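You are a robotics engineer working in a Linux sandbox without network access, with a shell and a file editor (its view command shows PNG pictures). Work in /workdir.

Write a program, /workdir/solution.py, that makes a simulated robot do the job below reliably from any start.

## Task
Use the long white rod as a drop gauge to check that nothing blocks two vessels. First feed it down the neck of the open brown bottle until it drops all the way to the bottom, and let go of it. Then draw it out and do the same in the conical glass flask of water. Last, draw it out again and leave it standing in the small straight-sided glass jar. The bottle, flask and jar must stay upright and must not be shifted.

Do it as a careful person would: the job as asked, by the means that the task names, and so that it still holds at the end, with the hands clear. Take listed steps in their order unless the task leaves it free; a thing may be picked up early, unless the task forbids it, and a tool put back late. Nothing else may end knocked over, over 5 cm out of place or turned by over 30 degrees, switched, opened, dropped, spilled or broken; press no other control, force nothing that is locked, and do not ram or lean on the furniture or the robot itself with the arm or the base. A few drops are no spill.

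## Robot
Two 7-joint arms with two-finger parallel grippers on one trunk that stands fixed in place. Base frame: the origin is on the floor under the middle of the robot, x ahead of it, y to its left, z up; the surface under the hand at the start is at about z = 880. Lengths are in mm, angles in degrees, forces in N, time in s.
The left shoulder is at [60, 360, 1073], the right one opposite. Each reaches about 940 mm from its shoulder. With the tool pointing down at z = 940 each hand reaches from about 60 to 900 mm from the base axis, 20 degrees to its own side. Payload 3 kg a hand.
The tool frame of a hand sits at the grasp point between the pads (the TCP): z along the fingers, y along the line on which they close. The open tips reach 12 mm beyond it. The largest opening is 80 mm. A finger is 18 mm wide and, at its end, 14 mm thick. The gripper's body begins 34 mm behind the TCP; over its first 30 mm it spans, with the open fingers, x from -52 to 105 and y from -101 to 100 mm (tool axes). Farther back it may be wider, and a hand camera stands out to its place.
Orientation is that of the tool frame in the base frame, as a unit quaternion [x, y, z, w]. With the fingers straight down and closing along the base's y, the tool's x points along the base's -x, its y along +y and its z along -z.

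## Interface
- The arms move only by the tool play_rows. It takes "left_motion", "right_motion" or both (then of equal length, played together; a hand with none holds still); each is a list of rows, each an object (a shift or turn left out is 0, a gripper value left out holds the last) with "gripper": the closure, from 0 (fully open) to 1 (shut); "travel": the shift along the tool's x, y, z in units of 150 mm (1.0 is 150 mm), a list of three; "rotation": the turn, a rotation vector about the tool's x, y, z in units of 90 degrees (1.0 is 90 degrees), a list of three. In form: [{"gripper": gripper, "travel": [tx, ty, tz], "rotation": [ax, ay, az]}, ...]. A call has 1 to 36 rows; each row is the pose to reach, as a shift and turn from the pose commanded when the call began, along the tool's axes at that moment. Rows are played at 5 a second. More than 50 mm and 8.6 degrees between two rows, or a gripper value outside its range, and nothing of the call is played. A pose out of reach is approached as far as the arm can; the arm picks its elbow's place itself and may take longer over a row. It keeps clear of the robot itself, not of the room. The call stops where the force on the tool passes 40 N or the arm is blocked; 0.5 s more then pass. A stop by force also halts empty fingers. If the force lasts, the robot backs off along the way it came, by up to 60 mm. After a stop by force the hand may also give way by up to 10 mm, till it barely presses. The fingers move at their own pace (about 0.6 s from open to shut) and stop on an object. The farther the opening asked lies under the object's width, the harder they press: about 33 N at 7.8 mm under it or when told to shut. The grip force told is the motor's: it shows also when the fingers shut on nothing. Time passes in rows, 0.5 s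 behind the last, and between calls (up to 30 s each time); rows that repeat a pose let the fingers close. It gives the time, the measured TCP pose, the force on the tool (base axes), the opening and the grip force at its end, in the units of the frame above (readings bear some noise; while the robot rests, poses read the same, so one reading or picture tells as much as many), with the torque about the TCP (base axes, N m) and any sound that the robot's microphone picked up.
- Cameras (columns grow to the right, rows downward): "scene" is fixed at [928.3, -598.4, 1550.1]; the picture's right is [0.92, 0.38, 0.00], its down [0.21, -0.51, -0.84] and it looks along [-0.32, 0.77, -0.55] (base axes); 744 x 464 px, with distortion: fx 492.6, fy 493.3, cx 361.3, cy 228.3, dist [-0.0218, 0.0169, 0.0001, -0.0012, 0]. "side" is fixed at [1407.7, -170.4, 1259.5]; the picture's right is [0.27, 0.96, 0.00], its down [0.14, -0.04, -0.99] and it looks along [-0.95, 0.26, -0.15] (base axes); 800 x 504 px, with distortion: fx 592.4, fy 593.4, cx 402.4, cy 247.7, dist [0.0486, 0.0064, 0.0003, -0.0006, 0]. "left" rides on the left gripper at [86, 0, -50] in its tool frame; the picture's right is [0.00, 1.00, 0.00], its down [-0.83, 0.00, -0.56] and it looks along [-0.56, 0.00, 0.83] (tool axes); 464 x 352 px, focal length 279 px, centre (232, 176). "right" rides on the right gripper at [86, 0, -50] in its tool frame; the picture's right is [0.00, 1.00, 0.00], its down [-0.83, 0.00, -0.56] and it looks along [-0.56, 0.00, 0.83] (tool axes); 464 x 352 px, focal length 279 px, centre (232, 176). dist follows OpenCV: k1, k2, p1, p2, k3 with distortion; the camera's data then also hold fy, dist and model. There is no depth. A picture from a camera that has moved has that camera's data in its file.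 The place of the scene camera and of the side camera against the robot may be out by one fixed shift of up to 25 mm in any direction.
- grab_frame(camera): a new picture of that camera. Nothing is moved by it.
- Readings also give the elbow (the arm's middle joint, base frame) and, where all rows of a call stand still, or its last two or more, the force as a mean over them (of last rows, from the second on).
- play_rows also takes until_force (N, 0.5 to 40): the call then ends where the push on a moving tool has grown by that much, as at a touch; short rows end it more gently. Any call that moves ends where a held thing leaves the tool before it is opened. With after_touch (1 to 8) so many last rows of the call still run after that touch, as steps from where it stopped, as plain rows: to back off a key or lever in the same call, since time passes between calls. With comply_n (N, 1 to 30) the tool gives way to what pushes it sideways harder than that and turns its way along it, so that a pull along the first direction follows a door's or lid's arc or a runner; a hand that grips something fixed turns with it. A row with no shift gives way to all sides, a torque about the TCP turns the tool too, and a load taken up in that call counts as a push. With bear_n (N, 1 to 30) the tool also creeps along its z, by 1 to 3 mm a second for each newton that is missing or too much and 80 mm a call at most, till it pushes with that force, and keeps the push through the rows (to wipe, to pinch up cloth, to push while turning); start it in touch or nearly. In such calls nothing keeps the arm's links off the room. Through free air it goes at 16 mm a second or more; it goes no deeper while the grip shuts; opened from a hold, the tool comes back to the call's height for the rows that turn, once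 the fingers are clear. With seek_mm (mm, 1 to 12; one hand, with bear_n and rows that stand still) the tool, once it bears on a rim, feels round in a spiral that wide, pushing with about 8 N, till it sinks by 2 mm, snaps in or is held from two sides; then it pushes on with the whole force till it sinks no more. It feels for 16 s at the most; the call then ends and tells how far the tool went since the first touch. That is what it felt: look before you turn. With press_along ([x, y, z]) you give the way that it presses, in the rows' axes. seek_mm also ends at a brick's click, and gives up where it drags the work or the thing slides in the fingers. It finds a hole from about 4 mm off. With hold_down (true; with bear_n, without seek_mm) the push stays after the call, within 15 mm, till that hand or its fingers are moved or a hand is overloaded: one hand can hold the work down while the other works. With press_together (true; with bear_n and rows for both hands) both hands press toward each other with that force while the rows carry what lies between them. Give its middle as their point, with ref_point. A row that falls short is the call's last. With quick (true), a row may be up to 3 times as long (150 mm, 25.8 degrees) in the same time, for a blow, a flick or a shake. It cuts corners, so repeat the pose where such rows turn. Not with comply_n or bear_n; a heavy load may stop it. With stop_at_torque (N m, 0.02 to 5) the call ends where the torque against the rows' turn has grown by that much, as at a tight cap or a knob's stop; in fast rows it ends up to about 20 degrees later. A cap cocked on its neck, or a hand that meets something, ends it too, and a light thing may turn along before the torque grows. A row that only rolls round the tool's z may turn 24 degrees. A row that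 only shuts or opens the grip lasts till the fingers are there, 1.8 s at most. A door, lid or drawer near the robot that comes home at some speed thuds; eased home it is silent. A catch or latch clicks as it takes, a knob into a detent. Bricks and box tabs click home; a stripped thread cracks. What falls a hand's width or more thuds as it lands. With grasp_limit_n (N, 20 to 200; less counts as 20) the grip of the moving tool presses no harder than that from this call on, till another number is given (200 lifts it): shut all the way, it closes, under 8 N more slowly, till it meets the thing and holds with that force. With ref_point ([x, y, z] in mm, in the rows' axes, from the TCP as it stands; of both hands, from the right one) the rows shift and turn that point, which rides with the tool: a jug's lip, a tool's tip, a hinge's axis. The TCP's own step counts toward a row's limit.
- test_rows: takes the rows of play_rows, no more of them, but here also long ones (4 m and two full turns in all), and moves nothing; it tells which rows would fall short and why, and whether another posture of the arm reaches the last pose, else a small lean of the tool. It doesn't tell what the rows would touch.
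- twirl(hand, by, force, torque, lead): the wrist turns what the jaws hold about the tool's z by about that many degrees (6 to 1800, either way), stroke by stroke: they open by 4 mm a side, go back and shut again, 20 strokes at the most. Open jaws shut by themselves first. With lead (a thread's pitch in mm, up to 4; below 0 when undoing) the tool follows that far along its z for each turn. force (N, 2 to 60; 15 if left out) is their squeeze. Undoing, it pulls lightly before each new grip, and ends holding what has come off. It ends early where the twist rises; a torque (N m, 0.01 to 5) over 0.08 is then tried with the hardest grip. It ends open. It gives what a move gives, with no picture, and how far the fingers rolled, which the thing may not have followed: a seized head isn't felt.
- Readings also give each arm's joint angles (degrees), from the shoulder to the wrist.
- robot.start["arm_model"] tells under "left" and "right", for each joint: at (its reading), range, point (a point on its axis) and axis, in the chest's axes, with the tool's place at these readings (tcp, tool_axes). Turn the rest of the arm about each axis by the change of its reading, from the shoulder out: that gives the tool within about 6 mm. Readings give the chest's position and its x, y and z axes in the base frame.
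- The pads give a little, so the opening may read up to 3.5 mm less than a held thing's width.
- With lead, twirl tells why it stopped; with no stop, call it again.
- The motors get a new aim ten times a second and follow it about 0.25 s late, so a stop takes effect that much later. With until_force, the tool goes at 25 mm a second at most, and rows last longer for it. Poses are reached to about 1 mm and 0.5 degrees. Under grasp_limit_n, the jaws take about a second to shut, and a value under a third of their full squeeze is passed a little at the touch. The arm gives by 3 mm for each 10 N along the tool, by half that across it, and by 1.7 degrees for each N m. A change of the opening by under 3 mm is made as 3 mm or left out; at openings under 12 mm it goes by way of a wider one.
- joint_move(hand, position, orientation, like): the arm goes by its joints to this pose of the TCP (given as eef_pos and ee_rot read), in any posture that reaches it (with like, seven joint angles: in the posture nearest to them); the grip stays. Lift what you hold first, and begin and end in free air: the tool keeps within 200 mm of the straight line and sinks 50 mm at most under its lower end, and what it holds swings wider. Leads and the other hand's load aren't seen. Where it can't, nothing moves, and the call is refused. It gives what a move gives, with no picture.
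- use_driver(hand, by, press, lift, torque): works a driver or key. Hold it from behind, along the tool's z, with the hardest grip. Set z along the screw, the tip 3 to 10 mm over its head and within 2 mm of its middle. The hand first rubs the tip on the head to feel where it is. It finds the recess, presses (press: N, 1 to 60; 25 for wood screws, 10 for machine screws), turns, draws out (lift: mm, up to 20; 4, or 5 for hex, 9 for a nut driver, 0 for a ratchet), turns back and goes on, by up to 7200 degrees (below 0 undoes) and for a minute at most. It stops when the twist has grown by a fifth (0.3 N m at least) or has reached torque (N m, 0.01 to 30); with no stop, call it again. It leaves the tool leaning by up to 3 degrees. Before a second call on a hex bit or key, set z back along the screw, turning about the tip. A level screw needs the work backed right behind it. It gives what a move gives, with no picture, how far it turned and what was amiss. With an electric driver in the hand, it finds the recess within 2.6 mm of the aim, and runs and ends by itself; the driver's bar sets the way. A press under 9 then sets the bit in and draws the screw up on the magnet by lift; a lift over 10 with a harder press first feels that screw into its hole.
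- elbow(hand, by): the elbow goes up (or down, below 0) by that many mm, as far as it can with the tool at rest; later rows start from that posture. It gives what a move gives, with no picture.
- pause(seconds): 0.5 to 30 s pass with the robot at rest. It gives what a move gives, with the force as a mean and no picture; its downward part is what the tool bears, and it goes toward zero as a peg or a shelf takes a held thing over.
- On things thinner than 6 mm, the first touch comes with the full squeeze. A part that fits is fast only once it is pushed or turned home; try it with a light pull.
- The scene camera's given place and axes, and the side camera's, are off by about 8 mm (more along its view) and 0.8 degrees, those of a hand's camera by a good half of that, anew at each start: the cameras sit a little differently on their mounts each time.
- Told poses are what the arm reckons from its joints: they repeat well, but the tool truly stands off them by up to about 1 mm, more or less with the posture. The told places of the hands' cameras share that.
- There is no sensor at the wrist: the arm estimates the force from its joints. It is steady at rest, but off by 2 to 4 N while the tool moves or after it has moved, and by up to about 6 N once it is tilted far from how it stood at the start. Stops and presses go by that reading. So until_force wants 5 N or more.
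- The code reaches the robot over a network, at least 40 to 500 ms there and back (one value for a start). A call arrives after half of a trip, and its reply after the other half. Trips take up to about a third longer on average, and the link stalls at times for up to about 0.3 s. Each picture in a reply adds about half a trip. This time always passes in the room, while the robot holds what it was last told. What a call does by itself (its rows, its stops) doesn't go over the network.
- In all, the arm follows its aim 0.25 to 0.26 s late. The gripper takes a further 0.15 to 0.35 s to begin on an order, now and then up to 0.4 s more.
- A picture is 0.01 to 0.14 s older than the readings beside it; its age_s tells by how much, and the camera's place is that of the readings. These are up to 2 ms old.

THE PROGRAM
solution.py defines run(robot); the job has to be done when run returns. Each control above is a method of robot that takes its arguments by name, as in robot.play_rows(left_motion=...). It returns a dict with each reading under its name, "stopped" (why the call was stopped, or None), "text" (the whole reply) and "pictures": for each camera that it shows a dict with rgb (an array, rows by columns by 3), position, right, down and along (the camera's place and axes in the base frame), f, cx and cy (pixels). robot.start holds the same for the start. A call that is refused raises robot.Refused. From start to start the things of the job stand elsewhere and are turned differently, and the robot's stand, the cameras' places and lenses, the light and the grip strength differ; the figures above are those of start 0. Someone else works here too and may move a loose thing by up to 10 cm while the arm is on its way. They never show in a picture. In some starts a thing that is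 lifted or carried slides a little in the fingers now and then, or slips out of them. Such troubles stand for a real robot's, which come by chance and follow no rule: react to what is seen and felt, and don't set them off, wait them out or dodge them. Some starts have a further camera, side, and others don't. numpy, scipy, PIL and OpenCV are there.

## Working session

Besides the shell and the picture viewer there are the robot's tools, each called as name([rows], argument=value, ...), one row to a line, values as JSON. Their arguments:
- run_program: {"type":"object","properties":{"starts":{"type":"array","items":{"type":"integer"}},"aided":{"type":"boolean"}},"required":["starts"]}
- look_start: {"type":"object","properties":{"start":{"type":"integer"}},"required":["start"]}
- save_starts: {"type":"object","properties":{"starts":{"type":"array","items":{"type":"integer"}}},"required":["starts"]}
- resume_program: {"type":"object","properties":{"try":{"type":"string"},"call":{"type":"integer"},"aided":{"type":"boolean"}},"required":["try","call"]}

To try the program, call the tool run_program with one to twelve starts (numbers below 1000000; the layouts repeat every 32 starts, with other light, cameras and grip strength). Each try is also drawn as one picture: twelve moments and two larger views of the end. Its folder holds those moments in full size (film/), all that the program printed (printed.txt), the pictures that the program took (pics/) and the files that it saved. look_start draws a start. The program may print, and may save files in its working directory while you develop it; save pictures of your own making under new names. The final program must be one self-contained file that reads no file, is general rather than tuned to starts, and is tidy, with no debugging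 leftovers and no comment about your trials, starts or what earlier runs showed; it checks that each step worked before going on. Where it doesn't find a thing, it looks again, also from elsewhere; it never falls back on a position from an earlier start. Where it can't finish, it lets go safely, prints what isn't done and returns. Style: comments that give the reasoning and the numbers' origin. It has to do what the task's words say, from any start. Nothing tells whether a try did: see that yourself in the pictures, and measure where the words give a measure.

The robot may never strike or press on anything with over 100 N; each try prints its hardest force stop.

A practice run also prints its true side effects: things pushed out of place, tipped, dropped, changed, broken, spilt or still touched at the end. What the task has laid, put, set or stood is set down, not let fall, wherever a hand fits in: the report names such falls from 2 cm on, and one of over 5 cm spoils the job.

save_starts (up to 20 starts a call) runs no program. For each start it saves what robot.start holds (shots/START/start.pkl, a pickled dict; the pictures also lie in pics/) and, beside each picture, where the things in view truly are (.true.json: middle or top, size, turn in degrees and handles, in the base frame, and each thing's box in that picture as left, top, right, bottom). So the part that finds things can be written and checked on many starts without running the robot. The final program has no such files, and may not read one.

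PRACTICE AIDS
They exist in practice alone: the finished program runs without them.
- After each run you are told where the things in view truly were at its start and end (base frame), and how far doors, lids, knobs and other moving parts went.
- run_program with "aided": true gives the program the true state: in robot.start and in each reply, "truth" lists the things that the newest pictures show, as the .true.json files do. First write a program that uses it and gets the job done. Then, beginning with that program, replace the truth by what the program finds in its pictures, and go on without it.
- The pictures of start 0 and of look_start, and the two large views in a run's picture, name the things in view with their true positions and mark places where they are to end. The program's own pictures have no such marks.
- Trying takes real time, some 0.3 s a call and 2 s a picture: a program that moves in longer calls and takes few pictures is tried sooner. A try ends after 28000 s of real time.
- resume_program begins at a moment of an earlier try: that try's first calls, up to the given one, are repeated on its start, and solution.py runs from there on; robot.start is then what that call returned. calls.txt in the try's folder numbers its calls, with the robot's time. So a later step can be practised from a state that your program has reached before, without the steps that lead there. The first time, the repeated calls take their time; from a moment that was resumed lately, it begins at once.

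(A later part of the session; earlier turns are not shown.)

```bash
cd /workdir/dev; cat build.sh; wc -l p*.py; cat p1_base.py
```

```text
#!/bin/bash
cd /workdir/dev
cat p1_base.py p2_sight.py p3_motion.py p4_look.py p5_job.py > final.py
if [ "$1" = final ]; then cp final.py ../solution.py; else cat final.py dev_tail.py > ../solution.py; fi
  251 p1_base.py
  402 p2_sight.py
  257 p3_motion.py
  200 p4_look.py
  109 p4_stub.py
  365 p5_job.py
 1584 total
"""Gauge a bottle and a flask with a rod, then leave the rod standing in a jar.

The vessels are light and the arms feel nothing under some 5 N, so the rod has to pass the
necks untouched: all aiming is done by sight, and force only tells of the bottom.

 1. Both hand cameras survey the bench and are calibrated on the way.
 2. One hand pinches the rod off the bench and passes it to the other, which takes it by its
    end and at a slant. A hand pointing straight down cannot reach far at that height; a
    slanted one can, and its body still stays above the other vessels.
 3. Over each vessel the free hand's camera checks where the rod's tip and the mouth really
    are. The rod is fed down until it is felt to stand, let go, and looked at.

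Lengths are in mm and angles in degrees, in the base frame unless a comment says otherwise.
"""
import itertools

import cv2
import numpy as np
from scipy.optimize import least_squares
from scipy.spatial.transform import Rotation

X, Y, Z = np.eye(3)

# The bench's height, from the robot's description, and that of the tallest vessel on it.
BENCH = 880.0
TALLEST = 145.0
# The rod's size, as listed for the thing.
ROD_LENGTH = 200.0
ROD_RADIUS = 4.0
# Standing in the flask the rod sticks out by 58 mm. A grip 28 mm under its top leaves the
# finger tips 15 mm over the rim, and as much rod behind the pads in case it slides.
GRIP_BELOW_TOP = 28.0
# The rod can slide, unfelt, until its top is at the pads' corner, 15 mm past the TCP.
SLIDE = GRIP_BELOW_TOP + 15.0
# Height of the tip over a rim before it goes in and after it is out: clear even if it has slid.
HOVER = SLIDE + 8.0
# Angles between rod and fingers to choose from: small ones keep the wrist high, large ones
# reach far.
SLANTS = (30.0, 40.0, 50.0, 60.0)
# From the robot's description: the widest opening, and how far the tips pass the TCP.
WIDE_OPEN = 80.0
FINGER_TIP = 12.0
# Opening round the rod: 14 mm of room a side.
AJAR = 36.0
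# How far a hand stands back from the rod before it takes it and after it has let go.
BACK_OFF = 50.0
# The arm's force estimate wanders by up to 6 N, so a touch has to be more than that.
TOUCH = 7.0


class Trouble(Exception):
    """A step did not work out; the job looks at the rod again and goes on from there."""


# ------------------------------------------------------------------------------ geometry

def norm(v):
    return np.linalg.norm(v, axis=-1)


def unit(v):
    return v / np.maximum(norm(v), 1e-9)[..., None]


def dot(a, b):
    return (a * b).sum(-1)


def turned(rot, v):
    return (rot @ v[..., None])[..., 0]


def heading(azimuth, elevation=0.0):
    a, e = np.broadcast_arrays(np.radians(azimuth), np.radians(elevation))
    return np.stack([np.cos(a) * np.cos(e), np.sin(a) * np.cos(e), np.sin(e)], -1)


def azimuth_of(v):
    return np.degrees(np.arctan2(v[..., 1], v[..., 0]))


def frame(z, y):
    """Axes, as columns, with z along `z` and y as near to `y` as it can be."""
    x = unit(np.cross(y, z))
    z = np.broadcast_to(unit(z), x.shape)
    return np.stack([x, np.cross(z, x), z], -1)


def grid(*values):
    """All combinations of the given values, one flat array for each."""
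    return [a.ravel() for a in np.meshgrid(*values, indexing="ij")]


def disc(radius, pitch):
    """Level offsets on a square grid within a circle."""
    x, y = grid(*[np.arange(-(radius // pitch), radius // pitch + 1) * pitch] * 2)
    return np.stack([x, y, 0 * x], 1)[np.hypot(x, y) <= radius]


def axis_of(rod):
    return unit(rod[..., 1, :] - rod[..., 0, :])


def along(rod, distance):
    """Points of a rod, given as its (top, tip) ends, at distances from its top."""
    return rod[..., :1, :] + axis_of(rod)[..., None, :] * np.asarray(distance, float)[:, None]


def slanted_grip(slant):
    """The rod's ends in the tool frame when it is held by its top, tip to the camera's side."""
    axis = np.array([np.sin(np.radians(slant)), 0.0, np.cos(np.radians(slant))])
    return np.outer([-GRIP_BELOW_TOP, ROD_LENGTH - GRIP_BELOW_TOP], axis)


def hold_pose(held, tip, axis, jaw):
    """Tool pose that puts a held rod's tip at `tip` and the rod along `axis`, with the jaws
    closing along `jaw`."""
    rot = frame(axis, jaw) @ frame(axis_of(held), Y).T
    return tip - rot @ held[1], rot


# ---------------------------------------------------------------------------- the arms

class Arm:
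    """Kinematics and bulk of one arm, with its latest readings. Works on batches of postures."""

    def __init__(self, name, start):
        self.name = name
        model = start["arm_model"][name]
        chest, axes = np.array(start["chest position"]), np.array(start["chest axes"]).T
        self.zero = np.array(model["at"])
        self.low, self.high = np.array(model["range"]).T
        self.points = np.array(model["point"]) @ axes.T + chest
        self.axes = unit(np.array(model["axis"]) @ axes.T)
        self.cross = np.cross(np.eye(3), self.axes[:, None])
        self.tcp = axes @ model["tcp"] + chest
        self.tool_axes = Rotation.from_matrix(axes @ np.array(model["tool_axes"]).T).as_matrix()
        self.shoulder = self.points[0]
        self.outward = np.sign(self.shoulder[1])
        self._build_balls()
        self.read(start)
        camera = start["pictures"][name]
        self.camera_at = (camera["position"] - self.pos) @ self.rot
        self.camera_axes = self.rot.T @ np.stack([camera[k] for k in ("right", "down", "along")], 1)
        self.camera_error = np.zeros(6)  # true shift and turn from the told place, in its own axes

    def read(self, reply):
        self.q = np.array(reply[self.name + "_joint angles"])
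        self.pos = np.array(reply[self.name + "_eef_pos"])
        self.rot = Rotation.from_quat(reply[self.name + "_ee_rot"]).as_matrix()
        self.opening = reply[self.name + "_opening"]

    def _build_balls(self):
        """Cover the arm with balls: the hand after the robot's description, the links after
        their look in the cameras, taken as wide on both sides as on the wider one."""
        shoulder, _, upper, elbow, wrist = self.points[:5]
        fore = self.axes[4] * np.sign(self.axes[4] @ (wrist - elbow))
        balls = [(1, shoulder + f * (upper - shoulder), 70) for f in (0.35, 0.7, 1.0)]
        balls += [(2, elbow + s * self.axes[3], 65) for s in (-55, 55)]
        balls += [(4, wrist - d * fore, 62) for d in (380, 300, 225)]
        balls += [(4, wrist - d * fore + s * self.axes[5], r)
                  for d, r in ((150, 50), (75, 52), (0, 62)) for s in (-58, 58)]
        self.links_end = len(balls)
        hand = [(0, 0, z, 50) for z in (-250, -207, -165, -125)]
        hand += [(10, y, -120, 34) for y in (-68, 68)]
        hand += [(0, y, z, 27) for y in range(-78, 79, 26) for z in (-58, -85)]
        hand += [(-36, 0, -58, 27), (55, 0, -82, 18), (92, 0, -60, 26)]
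        balls += [(6, self.tcp + self.tool_axes @ b[:3], b[3]) for b in hand]
        self.ball_link, self.ball_at, self.ball_radius = (np.array(c) for c in zip(*balls))

    def links(self, q):
        """Turn and shift of every link from the model's posture."""
        angle = np.radians(q - self.zero)[..., None, None]
        step = np.eye(3) + np.sin(angle) * self.cross + (1 - np.cos(angle)) * (self.cross @ self.cross)
        rots, shifts = [step[:, 0]], [self.points[0] - step[:, 0] @ self.points[0]]
        for i in range(1, 7):
            shifts.append(shifts[-1] + turned(rots[-1], self.points[i] - step[:, i] @ self.points[i]))
            rots.append(rots[-1] @ step[:, i])
        return np.stack(rots, 1), np.stack(shifts, 1)

    def tool(self, q):
        rots, shifts = self.links(q)
        return rots[:, 6] @ self.tcp + shifts[:, 6], rots[:, 6] @ self.tool_axes

    def balls(self, q, opening, held=None):
        """Centres and radii for arm and hand, then four for the fingers, then the held rod's."""
        rots, shifts = self.links(q)
        body = turned(rots[:, self.ball_link], self.ball_at) + shifts[:, self.ball_link]
        extra = [(0, s * (opening / 2 + y), z, r) for s in (-1, 1) for y, z, r in ((7, 1, 11), (13, -20, 13))]
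        if held is not None:
            extra += [(*p, 7) for p in along(held, np.linspace(3, ROD_LENGTH - 3, 14))]
        extra = np.array(extra)
        extra_at = self.tcp + extra[:, :3] @ self.tool_axes.T
        rest = turned(rots[:, 6:], extra_at) + shifts[:, 6:]
        return np.concatenate([body, rest], 1), np.concatenate([self.ball_radius, extra[:, 3]])

    def solve(self, pos, rot, q, rounds):
        """Damped least squares from the postures q. A radian weighs as much as 300 mm."""
        q = np.array(q, float)
        miss = np.full(len(q), np.inf)
        live = np.arange(len(q))
        for _ in range(rounds):
            rots, shifts = self.links(q[live])
            tcp = rots[:, 6] @ self.tcp + shifts[:, 6]
            twist = rot[live] @ (rots[:, 6] @ self.tool_axes).transpose(0, 2, 1)
            error = np.hstack([pos[live] - tcp, 300 * Rotation.from_matrix(twist).as_rotvec()])
            miss[live] = norm(error)
            axes, points = turned(rots, self.axes), turned(rots, self.points) + shifts
            jac_t = np.concatenate([np.cross(axes, tcp[:, None] - points), 300 * axes], 2)
            gram = jac_t.transpose(0, 2, 1) @ jac_t + (20 + miss[live])[:, None, None] * np.eye(6)
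            step = np.degrees(jac_t @ np.linalg.solve(gram, error[..., None]))[..., 0]
            step /= np.maximum(1, np.abs(step).max(1, keepdims=True) / 20)
            q[live] = np.clip(q[live] + step, self.low + 4, self.high - 4)
            live = live[miss[live] > 0.1]
            if not len(live):
                break
        return q, miss < 0.5

    def follow(self, pos, rot, first=None):
        """Postures along each of N paths of K tool poses, and what each path costs (inf if it
        is out of reach). Without `first` the start posture is free: the best of several."""
        count = len(pos)
        if first is None:
            # Elbow up, arm turned toward the wrist's place, wrist in each of its usual ways.
            wrists = ((0, 60, 0), (-70, 50, 60), (70, 50, -60), (0, 60, -150))
            first = np.tile([(0, -10, 0, 100, *w) for w in wrists], (count, 1)).astype(float)
            pos, rot = np.repeat(pos, len(wrists), 0), np.repeat(rot, len(wrists), 0)
            wrist = pos[:, 0] - 207 * rot[:, 0, :, 2]
            first[:, 0] = azimuth_of(wrist - self.shoulder) * self.axes[0, 2]
        q, cost = np.zeros(pos.shape[:2] + (7,)), np.zeros(len(pos))
        live, last = np.arange(len(pos)), np.broadcast_to(first, (len(pos), 7))
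        for k in range(pos.shape[1]):
            last, reached = self.solve(pos[live, k], rot[live, k], last, 25 if k else 40)
            q[live, k] = last
            cost[live] = np.maximum(cost[live], np.where(reached, self.strain(last), np.inf))
            keep = np.isfinite(cost[live])
            live, last = live[keep], last[keep]
            if not len(live):
                break
        best = cost.reshape(count, -1).argmin(1) + np.arange(count) * (len(pos) // count)
        return q[best], cost[best]

    def strain(self, q):
        """0 for an easy posture, above 1 near a joint's end. The arm is at full stretch with
        the elbow at 27 degrees. The wrist spins when it is straight, at 0, and folds the camera
        onto the forearm past 140."""
        spare = np.minimum(q - self.low, self.high - q)
        cost = (np.maximum(0, 1 - spare / 20) ** 2).sum(1) * 4
        cost += 3 * np.maximum(0, (62 - q[:, 3]) / 25) ** 2 + 2 * np.maximum(0, 1 - q[:, 5] / 20) ** 2
        cost += (q[:, 2] / 90) ** 2 + 0.5 * (q[:, 4] / 120) ** 2 + 0.3 * (q[:, 6] / 150) ** 2
        return np.where((q[:, 3] < 35) | (q[:, 5] > 140), np.inf, cost)
```

```bash
cd /workdir/dev; cat p2_sight.py
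```

```text
# ------------------------------------------------------------------------------ pictures

class Shot:
    """One picture of a hand camera, and the geometry that goes with it."""

    def __init__(self, arm, picture, other):
        self.arm, self.pos, self.rot, self.opening = arm, arm.pos, arm.rot, arm.opening
        self.told_eye = np.array(picture["position"])
        self.told_axes = np.stack([picture[k] for k in ("right", "down", "along")], 1)
        # Array indices count from a pixel's middle, the camera's data from its corner.
        self.focal, self.centre = picture["f"], np.array([picture["cx"], picture["cy"]]) - 0.5
        grey = picture["rgb"].mean(2).astype(np.float32)
        # A blurred edge lies half way between its sides in linear light (gamma 2.2).
        self.light = cv2.GaussianBlur((grey / 255) ** 2.2, (0, 0), 0.7)
        self.grey = cv2.GaussianBlur(grey, (0, 0), 0.7)
        self.fields = {}
        # Depth beyond which the other arm or the hand's own fingers hide the view.
        self.view_depth = np.full(grey.shape, 1e4, np.float32)
        (centres,), radii = other.balls(other.q[None], other.opening)
        pixels, depths = self.project(centres)
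        for i in np.argsort(-depths):
            if depths[i] > radii[i] + 10:
                size = self.focal * radii[i] * norm(centres[i] - self.eye) / depths[i] ** 2
                cv2.circle(self.view_depth, pixels[i].astype(int).tolist(), int(size), float(depths[i]), -1)
        for side in (-1, 1):
            corners = np.array([(x, side * (arm.opening / 2 + y), z) for x in (-12, 12)
                                for y, z in ((-4, 16), (16, 16), (-4, -14), (10, -36), (42, -36))])
            pixels = self.project(arm.pos + corners @ arm.rot.T)[0].astype(np.int32)
            cv2.fillConvexPoly(self.view_depth, cv2.convexHull(pixels), 0)

    @property
    def eye(self):
        return self.told_eye + self.told_axes @ self.arm.camera_error[:3]

    def project(self, points):
        """Pixels and depths of points."""
        axes = self.told_axes @ Rotation.from_rotvec(self.arm.camera_error[3:], degrees=True).as_matrix()
        local = (points - self.eye) @ axes
        return self.centre + self.focal * local[..., :2] / np.maximum(local[..., 2:], 1), local[..., 2]

    @staticmethod
    def sample(image, pixels):
        """Values of an image at pixels of any batch shape; 0 outside it."""
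        flat = pixels.reshape(-1, 2).astype(np.float32)
        # OpenCV wants its maps no longer than 32767 a side.
        rows = np.resize(flat, (len(flat) // 1024 + 1, 1024, 2))
        values = cv2.remap(image, rows, None, cv2.INTER_LINEAR)
        return values.reshape(-1, *image.shape[2:])[:len(flat)].reshape(pixels.shape[:-1] + image.shape[2:])

    def sees(self, pixels, depths):
        return (depths > 20) & (depths < self.sample(self.view_depth, pixels))

    def shows(self, points):
        return self.sees(*self.project(points))

    def trust(self, points):
        """Weight of this picture for points; beyond half a metre they get too few pixels."""
        return np.minimum(1, 500 / norm(points - self.eye)) ** 2

    def edge_field(self, blur):
        """Direction of the local edge as cosine and sine of its doubled angle, so that light
        and dark lines and steps all count alike. Its length goes from 0 in the picture's own
        grain to 1, which lets faint glass weigh as much as bold clutter."""
        if blur not in self.fields:
            gx, gy = (cv2.Scharr(self.grey, cv2.CV_32F, *d, scale=1 / 32) for d in ((1, 0), (0, 1)))
            energy = gx ** 2 + gy ** 2
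            grain = 4 * np.median(energy[self.grey < 250]) + 0.05
            field = np.dstack([gy ** 2 - gx ** 2, -2 * gx * gy]) / (energy + grain)[..., None]
            self.fields[blur] = cv2.GaussianBlur(field, (0, 0), blur)
        return self.fields[blur]

    def edges(self, points, tangents, pitch):
        """How well the picture has an edge at each point and along its tangent, from -1 to 1,
        and whether the point is in view. The blur bridges a search grid of that pitch."""
        pixels, depths = self.project(points)
        blur = np.clip(np.round(1.8 * pitch * self.focal / max(depths.mean(), 50)) / 2, 0.5, 3)
        x, y = np.moveaxis(unit(self.project(points + tangents)[0] - pixels), -1, 0)
        field = self.sample(self.edge_field(blur), pixels)
        seen = self.sees(pixels, depths)
        return seen * (field[..., 0] * (x * x - y * y) + field[..., 1] * 2 * x * y), seen

    def dark_outline(self, light, points, tangents, inside, reach):
        """Where the outline of a dark thing runs, within `reach` pixels of the expected points:
        its pixels, its outward normals, and which of them were found."""
        pixels = self.project(points)[0]
        normals = unit(self.project(points + tangents)[0] - pixels)[:, ::-1] * (-1, 1)
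        normals *= np.sign(dot(normals, pixels - self.project(inside)[0]))[:, None]
        steps = np.arange(-reach, reach + 0.01, 0.1)
        outer, inner = (self.sample(light, pixels[:, None] + (steps[:, None] + d) * normals[:, None])
                        for d in (0.7, -0.7))
        # Contrast picks the step out of the dark; the middle of its slope places it finely.
        strongest = steps[((outer - inner) / (outer + inner + 0.05)).argmax(1)]
        rise = (outer - inner) * (np.abs(steps - strongest[:, None]) < 2)
        weights = np.maximum(0, rise - 0.7 * rise.max(1, keepdims=True)) + 1e-9
        offsets = weights @ steps / weights.sum(1)
        found = (rise.max(1) > 0.02) & (np.abs(offsets) < reach - 0.3)
        return pixels + normals * offsets[:, None], normals, found


def summit(places, scores):
    """The best place, finer than the grid: the mean of those round it that score nearly as well."""
    best = scores.argmax()
    near = np.abs(places - places[best]).reshape(len(scores), -1).max(1) < 6
    weights = near * np.maximum(0, scores - scores[best] + 0.07 * abs(scores[best]) + 1e-9)
    return np.tensordot(weights, places, 1) / weights.sum()


def leaders(places, scores, least, apart=70):
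    """Indices of up to three best places that score at least so much and lie well apart."""
    for _ in range(3):
        best = scores.argmax()
        if scores[best] < least:
            return
        yield best
        scores = np.where(norm(places - places[best]) < apart, -1, scores)


# ------------------------------------------------------------------------------- vessels

class Vessel:
    """An upright vessel of revolution, and how it looks. Heights count from the bench."""

    def __init__(self, name, profile, rings, bore, neck, floor, clear=True):
        self.name = name
        self.profile = np.array(profile, float)  # (height, outer radius), bottom to top
        self.rings = rings  # circles that show as lines: height, radius, half the arc that shows
        self.height = self.profile[-1, 0]
        self.bore = bore    # inner radius of the mouth
        self.neck = neck    # height of the middle of the narrow part
        self.floor = floor  # height of the inner bottom
        self.clear = clear  # whether it can be seen through
        self.foot = None    # middle of the underside, as far as it is known
        self.sure = False   # whether close looks have borne that out

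    def at(self, height):
        return self.foot + np.multiply.outer(height, Z)

    def marks(self, spacing, rings):
        """Points of the outline, each as height, radius, slope, side and angle. Those with
        side -1 or 1 lie where the view grazes the wall, the others on rings."""
        marks = []
        for (z0, r0), (z1, r1) in zip(self.profile, self.profile[1:]):
            count = int((z1 - z0) / spacing)
            marks += [(z0 + f * (z1 - z0), r0 + f * (r1 - r0), (r1 - r0) / (z1 - z0), side, 0)
                      for f in (np.arange(count) + 0.5) / max(count, 1) for side in (-1, 1)]
        for z, radius, arc in rings:
            count = int(2 * np.radians(arc) * radius / spacing)
            marks += [(z, radius, 0, 0, np.radians(arc) * ((2 * i + 1) / count - 1)) for i in range(count)]
        return np.array(marks)

    @staticmethod
    def outline(marks, feet, eye):
        """Places and tangents of the marks as seen from `eye`, for vessels standing on `feet`."""
        z, radius, slope, side, angle = marks.T
        view = (eye - feet)[..., None, :]
        graze = np.clip((radius + slope * (view[..., 2] - z)) / np.maximum(norm(view[..., :2]), 1), -1, 1)
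        outward = heading(azimuth_of(view) + np.degrees(angle + side * np.arccos(graze)))
        points = feet[..., None, :] + radius[:, None] * outward + z[:, None] * Z
        return points, np.where(side[:, None] == 0, outward[..., [1, 0, 2]] * (-1, 1, 0), slope[:, None] * outward + Z)

    def silhouette(self, eye):
        """The marks whose lines of sight pass the vessel without entering it."""
        marks = self.marks(4, [(z, radius, 180) for z, radius in self.profile])
        points = self.outline(marks, self.foot, eye)[0]
        levels = np.arange(self.height + 1)
        rays = eye + ((self.foot[2] + levels - eye[2]) / (points[:, 2:] - eye[2]))[..., None] * (points - eye)[:, None]
        return marks[(np.interp(levels, *self.profile.T) - norm((rays - self.foot)[..., :2])).max(1) < 0.12]

    def likeness(self, shots, feet, pitch):
        """How well the pictures show this vessel on each of `feet`. Each wall and each ring is
        a part, and the worst part makes half of the score: clutter seldom has them all."""
        marks = self.marks(max(6, 2.8 * pitch), self.rings)
        keys = np.where(marks[:, 3] == 0, marks[:, 0] + 2, marks[:, 3])
        parts = keys[:, None] == np.unique(keys)
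        parts = parts / parts.sum(0)
        total, weight = np.zeros((2, len(feet), parts.shape[1]))
        for shot in shots:
            shown = np.flatnonzero(shot.shows(feet + self.height / 2 * Z))
            if len(shown):
                match, seen = shot.edges(*self.outline(marks, feet[shown], shot.eye), pitch)
                total[shown] += shot.trust(feet[shown])[:, None] * (match @ parts)
                weight[shown] += shot.trust(feet[shown])[:, None] * (seen @ parts)
        # The added weight holds down places that are barely in view.
        score = total / (weight + 0.15 * len(shots))
        return (score.mean(1) + score.min(1)) / 2

    def darkness(self, shots, feet):
        """How much darker it is 12 mm inside the walls than 12 mm outside. That finds the brown
        bottle even before the cameras are calibrated."""
        heights, sides = grid(np.linspace(20, self.height - 11, 4), (-1, 1))
        radii = np.interp(heights, *self.profile.T)
        total, weight = np.zeros((2, len(feet)))
        for shot in shots:
            shown = np.flatnonzero(shot.shows(feet + self.height / 2 * Z))
            across = unit(np.cross(Z, feet[shown] - shot.eye))[:, None] * sides[:, None]
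            inner, outer = (shot.project(feet[shown, None] + heights[:, None] * Z + (radii[:, None] + d) * across)
                            for d in (-12, 12))
            seen = shot.sees(*inner) & shot.sees(*outer)
            level = np.log(cv2.GaussianBlur(shot.grey, (0, 0), 1.3) + 10)
            total[shown] += (seen * np.tanh(shot.sample(level, outer[0]) - shot.sample(level, inner[0]))).mean(1)
            weight[shown] += seen.mean(1)
        return total / (weight + 1)


def make_vessels():
    """Overall sizes are the things' listed ones; the rest is measured on their outlines. The
    rings are the near side of the foot, the rim, and in the flask the water's surface."""
    return (Vessel("bottle", [(0, 32), (4, 35), (88, 35), (116, 18.6), (136, 18.6)],
                   [(1, 33, 75), (136, 18.3, 180)], bore=15.5, neck=126, floor=5, clear=False),
            Vessel("flask", [(0, 40), (4, 42), (108, 16.5), (145, 16.5)],
                   [(3, 41.5, 75), (93, 19, 180), (144, 18.3, 180)], bore=14.5, neck=126, floor=4),
            Vessel("jar", [(0, 32), (4, 33), (110, 33)],
                   [(4, 32.4, 80), (111, 32, 180)], bore=30, neck=110, floor=8))


def pad_outline(shots):
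    """Where one camera's pictures show the ends and outer sides of its own open pads: the first
    of the pictures, the points in question, their pixels and their normals."""
    # Point, tangent and inner point, as measured on the pads (tool frame).
    pads = np.array([((8.5, side * (WIDE_OPEN / 2 + y), z), tangent, (8.5, side * (WIDE_OPEN / 2 + 5), 2))
                     for side in (-1, 1) for f in np.linspace(0, 1, 6)
                     for y, z, tangent in ((2 + 5 * f, 10, Y), (9.6, 11 * f - 4, Z))])
    # In the median of the pictures the fingers stay and the room fades.
    shot, light = shots[0], np.median([shot.light for shot in shots], 0)
    points, tangents, inside = np.moveaxis(pads @ shot.rot.T, 1, 0)
    points, inside = points + shot.pos, inside + shot.pos
    # So close to the lens a millimetre is 3 pixels. All shifts of the camera up to five times
    # the usual are tried, for the one that has dark inside the outline and light outside.
    shifts = np.stack(grid(*[np.arange(-15, 15.1) * step for step in (1, 1, 2)]), 1) @ shot.told_axes.T
    inner, outer = (shot.sample(np.log(light + 0.02), shot.project(points + f * (inside - points) - shifts[:, None])[0])
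                    for f in (0.35, -0.35))
    shift = shifts[np.tanh(outer - inner).mean(1).argmax()]
    pixels, normals, found = shot.dark_outline(light, points - shift, tangents, inside - shift, 10)
    return shot, points[found], pixels[found], normals[found]


def calibrate(arms, bottle, shots):
    """Fit the cameras' mounting errors and the bottle's place to two dark things of known
    shape: the bottle, seen from many sides, and each hand's own finger pads."""
    # The errors' spreads are those that the robot's description gives for a hand camera.
    spread = np.array([3, 3, 6, 0.35, 0.35, 0.35] * 2 + [20, 20, 2])
    guess, unknowns = bottle.foot, np.zeros(len(spread))

    def adopt(values):
        for arm, error in zip(arms, values[:12].reshape(2, 6)):
            arm.camera_error = error
        bottle.foot = guess + values[12:]

    def misfit(values, outlines, reach):
        adopt(values)
        terms = [values / spread]
        for shot, points, pixels, normals in pads + [(s, p + bottle.foot, *rest) for s, p, *rest in outlines]:
            # Glare eats a third of a pixel into a dark outline.
            miss = dot(shot.project(points)[0] - pixels, normals) - 0.35
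            # Far misses count less, and one outline as much as a tenth of a pixel's error.
            terms.append(np.arcsinh(4 * miss / reach) * reach / 4 * 10 / np.sqrt(max(len(miss), 1)))
        return np.concatenate(terms)

    adopt(unknowns)
    by_camera = ([shot for shot in shots if shot.arm is arm] for arm in arms)
    pads = [pad_outline(own) for own in by_camera if own]
    # The pads alone come first; then the bottle's outline is sought ever closer to where it should be.
    unknowns = least_squares(misfit, unknowns, x_scale=spread, args=([], 10)).x
    for reach in (10, 6, 3, 2):
        adopt(unknowns)
        outlines = []
        for shot in shots:
            if shot.shows(bottle.at(bottle.height / 2)):
                marks = bottle.silhouette(shot.eye)
                points, tangents = bottle.outline(marks, bottle.foot, shot.eye)
                pixels, normals, found = shot.dark_outline(shot.light, points, tangents, bottle.at(marks[:, 0]), reach)
                found &= shot.shows(points)
                if found.sum() > 15:
                    outlines.append((shot, points[found] - bottle.foot, pixels[found], normals[found]))
        unknowns = least_squares(misfit, unknowns, x_scale=spread, max_nfev=15, args=(outlines, reach)).x
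    adopt(unknowns)


# ------------------------------------------------------------------- the rod in pictures

def bar(shots, rods, distances, pitch):
    """How well the pictures show two parallel edges a rod's width apart at points along the
    rods, and how many of the pictures see each point. The weaker edge counts most."""
    points, axes = along(rods, distances), axis_of(rods)[..., None, :]
    total = count = 0
    for shot in shots:
        # Its edges show a little inside its outline, and blur pushes them 0.4 pixels apart again.
        radius = ROD_RADIUS - 0.5 + 0.4 * norm(points - shot.eye) / shot.focal
        across = radius[..., None] * unit(np.cross(axes, points - shot.eye))
        (a, sees_a), (b, sees_b) = (shot.edges(points + side * across, axes, pitch) for side in (-1, 1))
        total = total + (sees_a & sees_b) * ((a + b) / 2 + np.minimum(a, b)) / 2
        count = count + (sees_a & sees_b)
    return total, count


def rod_score(shots, rods, span, pitch):
    """Mean of `bar` over a span of the rod; under half of it in view counts as half."""
    total, count = bar(shots, rods, np.arange(span[0] + 2, span[1], 4), pitch)
    return total.sum(-1) / np.maximum(count.sum(-1), count.shape[-1] / 2)


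def sweep(shots, rod, direction, span, reach, pitch):
    """Move the two ends of a span of the rod along `direction`, each by up to its `reach`, to
    where the pictures show it best. A move of 10 mm has to gain 0.02."""
    first, last = grid(*[np.arange(-(r // pitch), r // pitch + 1) * pitch for r in reach])
    lines = along(rod, span) + np.stack([first, last], 1)[..., None] * direction
    rods = along(lines, (-span[0], ROD_LENGTH - span[0]))
    scores = rod_score(shots, rods, span, pitch) - 0.001 * (np.abs(first) + np.abs(last))
    return along(summit(rods, scores), (0, ROD_LENGTH))


def slide(shots, rod, reach):
    """Move the rod along itself to cover most of what looks like it, and least of the rest. Its
    real end gains 0.4 for each mm; its shadow gains less than the 0.1 that is asked."""
    distances = np.arange(-reach, ROD_LENGTH + reach + 1)
    total, count = bar(shots, rod, distances, 0.7)
    if not count.any():
        return rod
    gain = total - 0.5 * np.median(total[count > 0] / count[count > 0]) * count
    shifts = np.arange(-reach, reach + 1)
    covered = np.convolve(gain, np.ones(int(ROD_LENGTH) + 1), "valid")
    return rod + shifts[(covered - 0.1 * np.abs(shifts)).argmax()] * axis_of(rod)


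def lying_rods(shots, centre, half):
    """The likeliest places of the lying rod in a square of the bench. The pictures' edges are
    laid onto the bench, where only what lies on it agrees from all sides, and matched with a
    line of the rod's length that has nothing beside it or beyond its ends."""
    steps = np.arange(-half, half, 3.0)
    x, y = grid(steps, steps)
    places = centre + np.stack([x, y, 0 * x + ROD_RADIUS], 1)
    field, weight = np.zeros((len(places), 2)), np.zeros(len(places))
    for shot in shots:
        shown = np.flatnonzero(shot.shows(places))
        if len(shown):
            trust = shot.trust(places[shown])
            field[shown] += (trust * [shot.edges(places[shown], way, 3)[0] for way in (X, X + Y)]).T
            weight[shown] += trust
    field = (field / (weight[:, None] + 0.1 * len(shots))).reshape(len(steps), len(steps), 2)
    u, v = np.meshgrid(*[np.arange(-132, 133, 3.0)] * 2, indexing="ij")
    scores, ways = np.full(len(places), -1.0), np.zeros((len(places), 3))
    for angle in np.arange(0, 180, 3):
        way = heading(angle)
        beyond, aside = np.abs(u * way[0] + v * way[1]) - ROD_LENGTH / 2, np.abs(v * way[0] - u * way[1])
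        line = np.clip((ROD_RADIUS + 1.5 - aside) / 3, 0, 1)
        parts = line * (beyond < 0), line * (beyond > 6) * (beyond < 30), (beyond < 0) * (aside > 13) * (aside < 19)
        kernel = sum(share * part / part.sum() for share, part in zip((1, -0.8, -0.8), parts))
        match = np.maximum(0, field @ heading(2 * angle)[:2]).astype(np.float32)
        score = cv2.filter2D(match, -1, kernel.astype(np.float32)).ravel()
        ways[score > scores] = way
        scores = np.maximum(scores, score)
    return [places[i] + np.outer((-0.5, 0.5), ROD_LENGTH * ways[i]) for i in leaders(places, scores, 0.25)]


def fit_lying(shots, rod):
    """The lying rod near `rod`, and how clearly the worst of the pictures shows it. What runs
    on past its ends counts against it: that is how the bench's edge looks."""
    whole = (0, ROD_LENGTH)
    for reach, pitch in ((12, 1.5), (3, 0.5)):
        rod = sweep(shots, rod, np.cross(Z, axis_of(rod)), whole, (reach, reach), pitch)
        rod = slide(shots, rod, 2 * reach)
    beyond = max(rod_score(shots, rod, span, 0.5) for span in ((-50, -10), (ROD_LENGTH + 10, ROD_LENGTH + 50)))
    return rod, min(rod_score([shot], rod, whole, 0.5) for shot in shots) - max(beyond, 0)


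def fit_standing(shots, vessel, expected=None):
    """The rod standing in a vessel, and how clearly the worst of the pictures shows it. In each
    picture in turn, every way in which it can stand there is tried. The glass has edges like
    its own, so the part over the rim counts double, and a move of 10 mm has to gain 0.03."""
    clear_of_rim = ROD_LENGTH - vessel.height + vessel.floor - 4
    spans = (0, clear_of_rim), (0, ROD_LENGTH if vessel.clear else clear_of_rim)
    middles = vessel.at(np.array([vessel.floor, vessel.height]))
    start = middles if expected is None else along(expected, (ROD_LENGTH, clear_of_rim + 4))
    ends, scores = middles + (start - middles) * (1, 1, 0), {}
    steps = np.stack(grid(np.arange(-1, 1.01, 0.04) * vessel.profile[0, 1], np.arange(-vessel.bore, vessel.bore, 0.6)), 1)
    for shot in 2 * shots:
        across = unit(np.cross(Z, vessel.foot - shot.eye))
        lines = ends + (steps - (ends - middles) @ across)[..., None] * across
        score = np.mean([rod_score([shot], along(lines, (ROD_LENGTH, 0)), span, 0.5) for span in spans], 0)
        ends = summit(lines, score - (expected is not None) * 0.003 * norm(lines - start).sum(1))
        scores[shot] = score[norm(lines - ends).sum(1) < 3].max()
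    return along(ends, (ROD_LENGTH, 0)), min(scores.values())


def fit_held(side, own, held, span):
    """The held rod's ends in the tool frame, and how clearly its `span` shows from the side.
    The pads keep it in their plane, where it may have swung to any angle and moved across
    their 18 mm; the holding hand's own picture tells how far it is out of that plane."""
    below_top = -held[0] @ axis_of(held)
    swing, offset = grid(np.arange(-100, 100.1, 0.5), np.arange(-9, 9.1, 1.5))
    axes = Rotation.from_rotvec(np.outer(swing, Y), degrees=True).apply(unit(axis_of(held) * (1, 0, 1)))
    pivots = along(held, [below_top]) * (1, 0, 1) + offset[:, None] * np.cross(Y, axes)
    rods = own.pos + (pivots[:, None] + axes[:, None] * [[-below_top], [ROD_LENGTH - below_top]]) @ own.rot.T
    # Small changes are likelier than large ones, and its weight swings it down, not up.
    rise = np.degrees(np.arcsin(axis_of(rods)[:, 2]) - np.arcsin(np.clip(axis_of(held) @ own.rot[2], -1, 1)))
    doubt = 0.002 * np.abs(swing) + 0.012 * np.abs(offset) + (rise > 15)
    rod = rods[(rod_score([side], rods, span, 1.5) - doubt).argmax()]
    rod = sweep([own], rod, own.rot[:, 1], (below_top, span[1]), (1.5, 6), 0.5)
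    rod = sweep([side], rod, np.cross(own.rot[:, 1], axis_of(rod)), span, (1.5, 2), 0.5)
    return (rod - own.pos) @ own.rot, rod_score([side], rod, span, 0.5)
```

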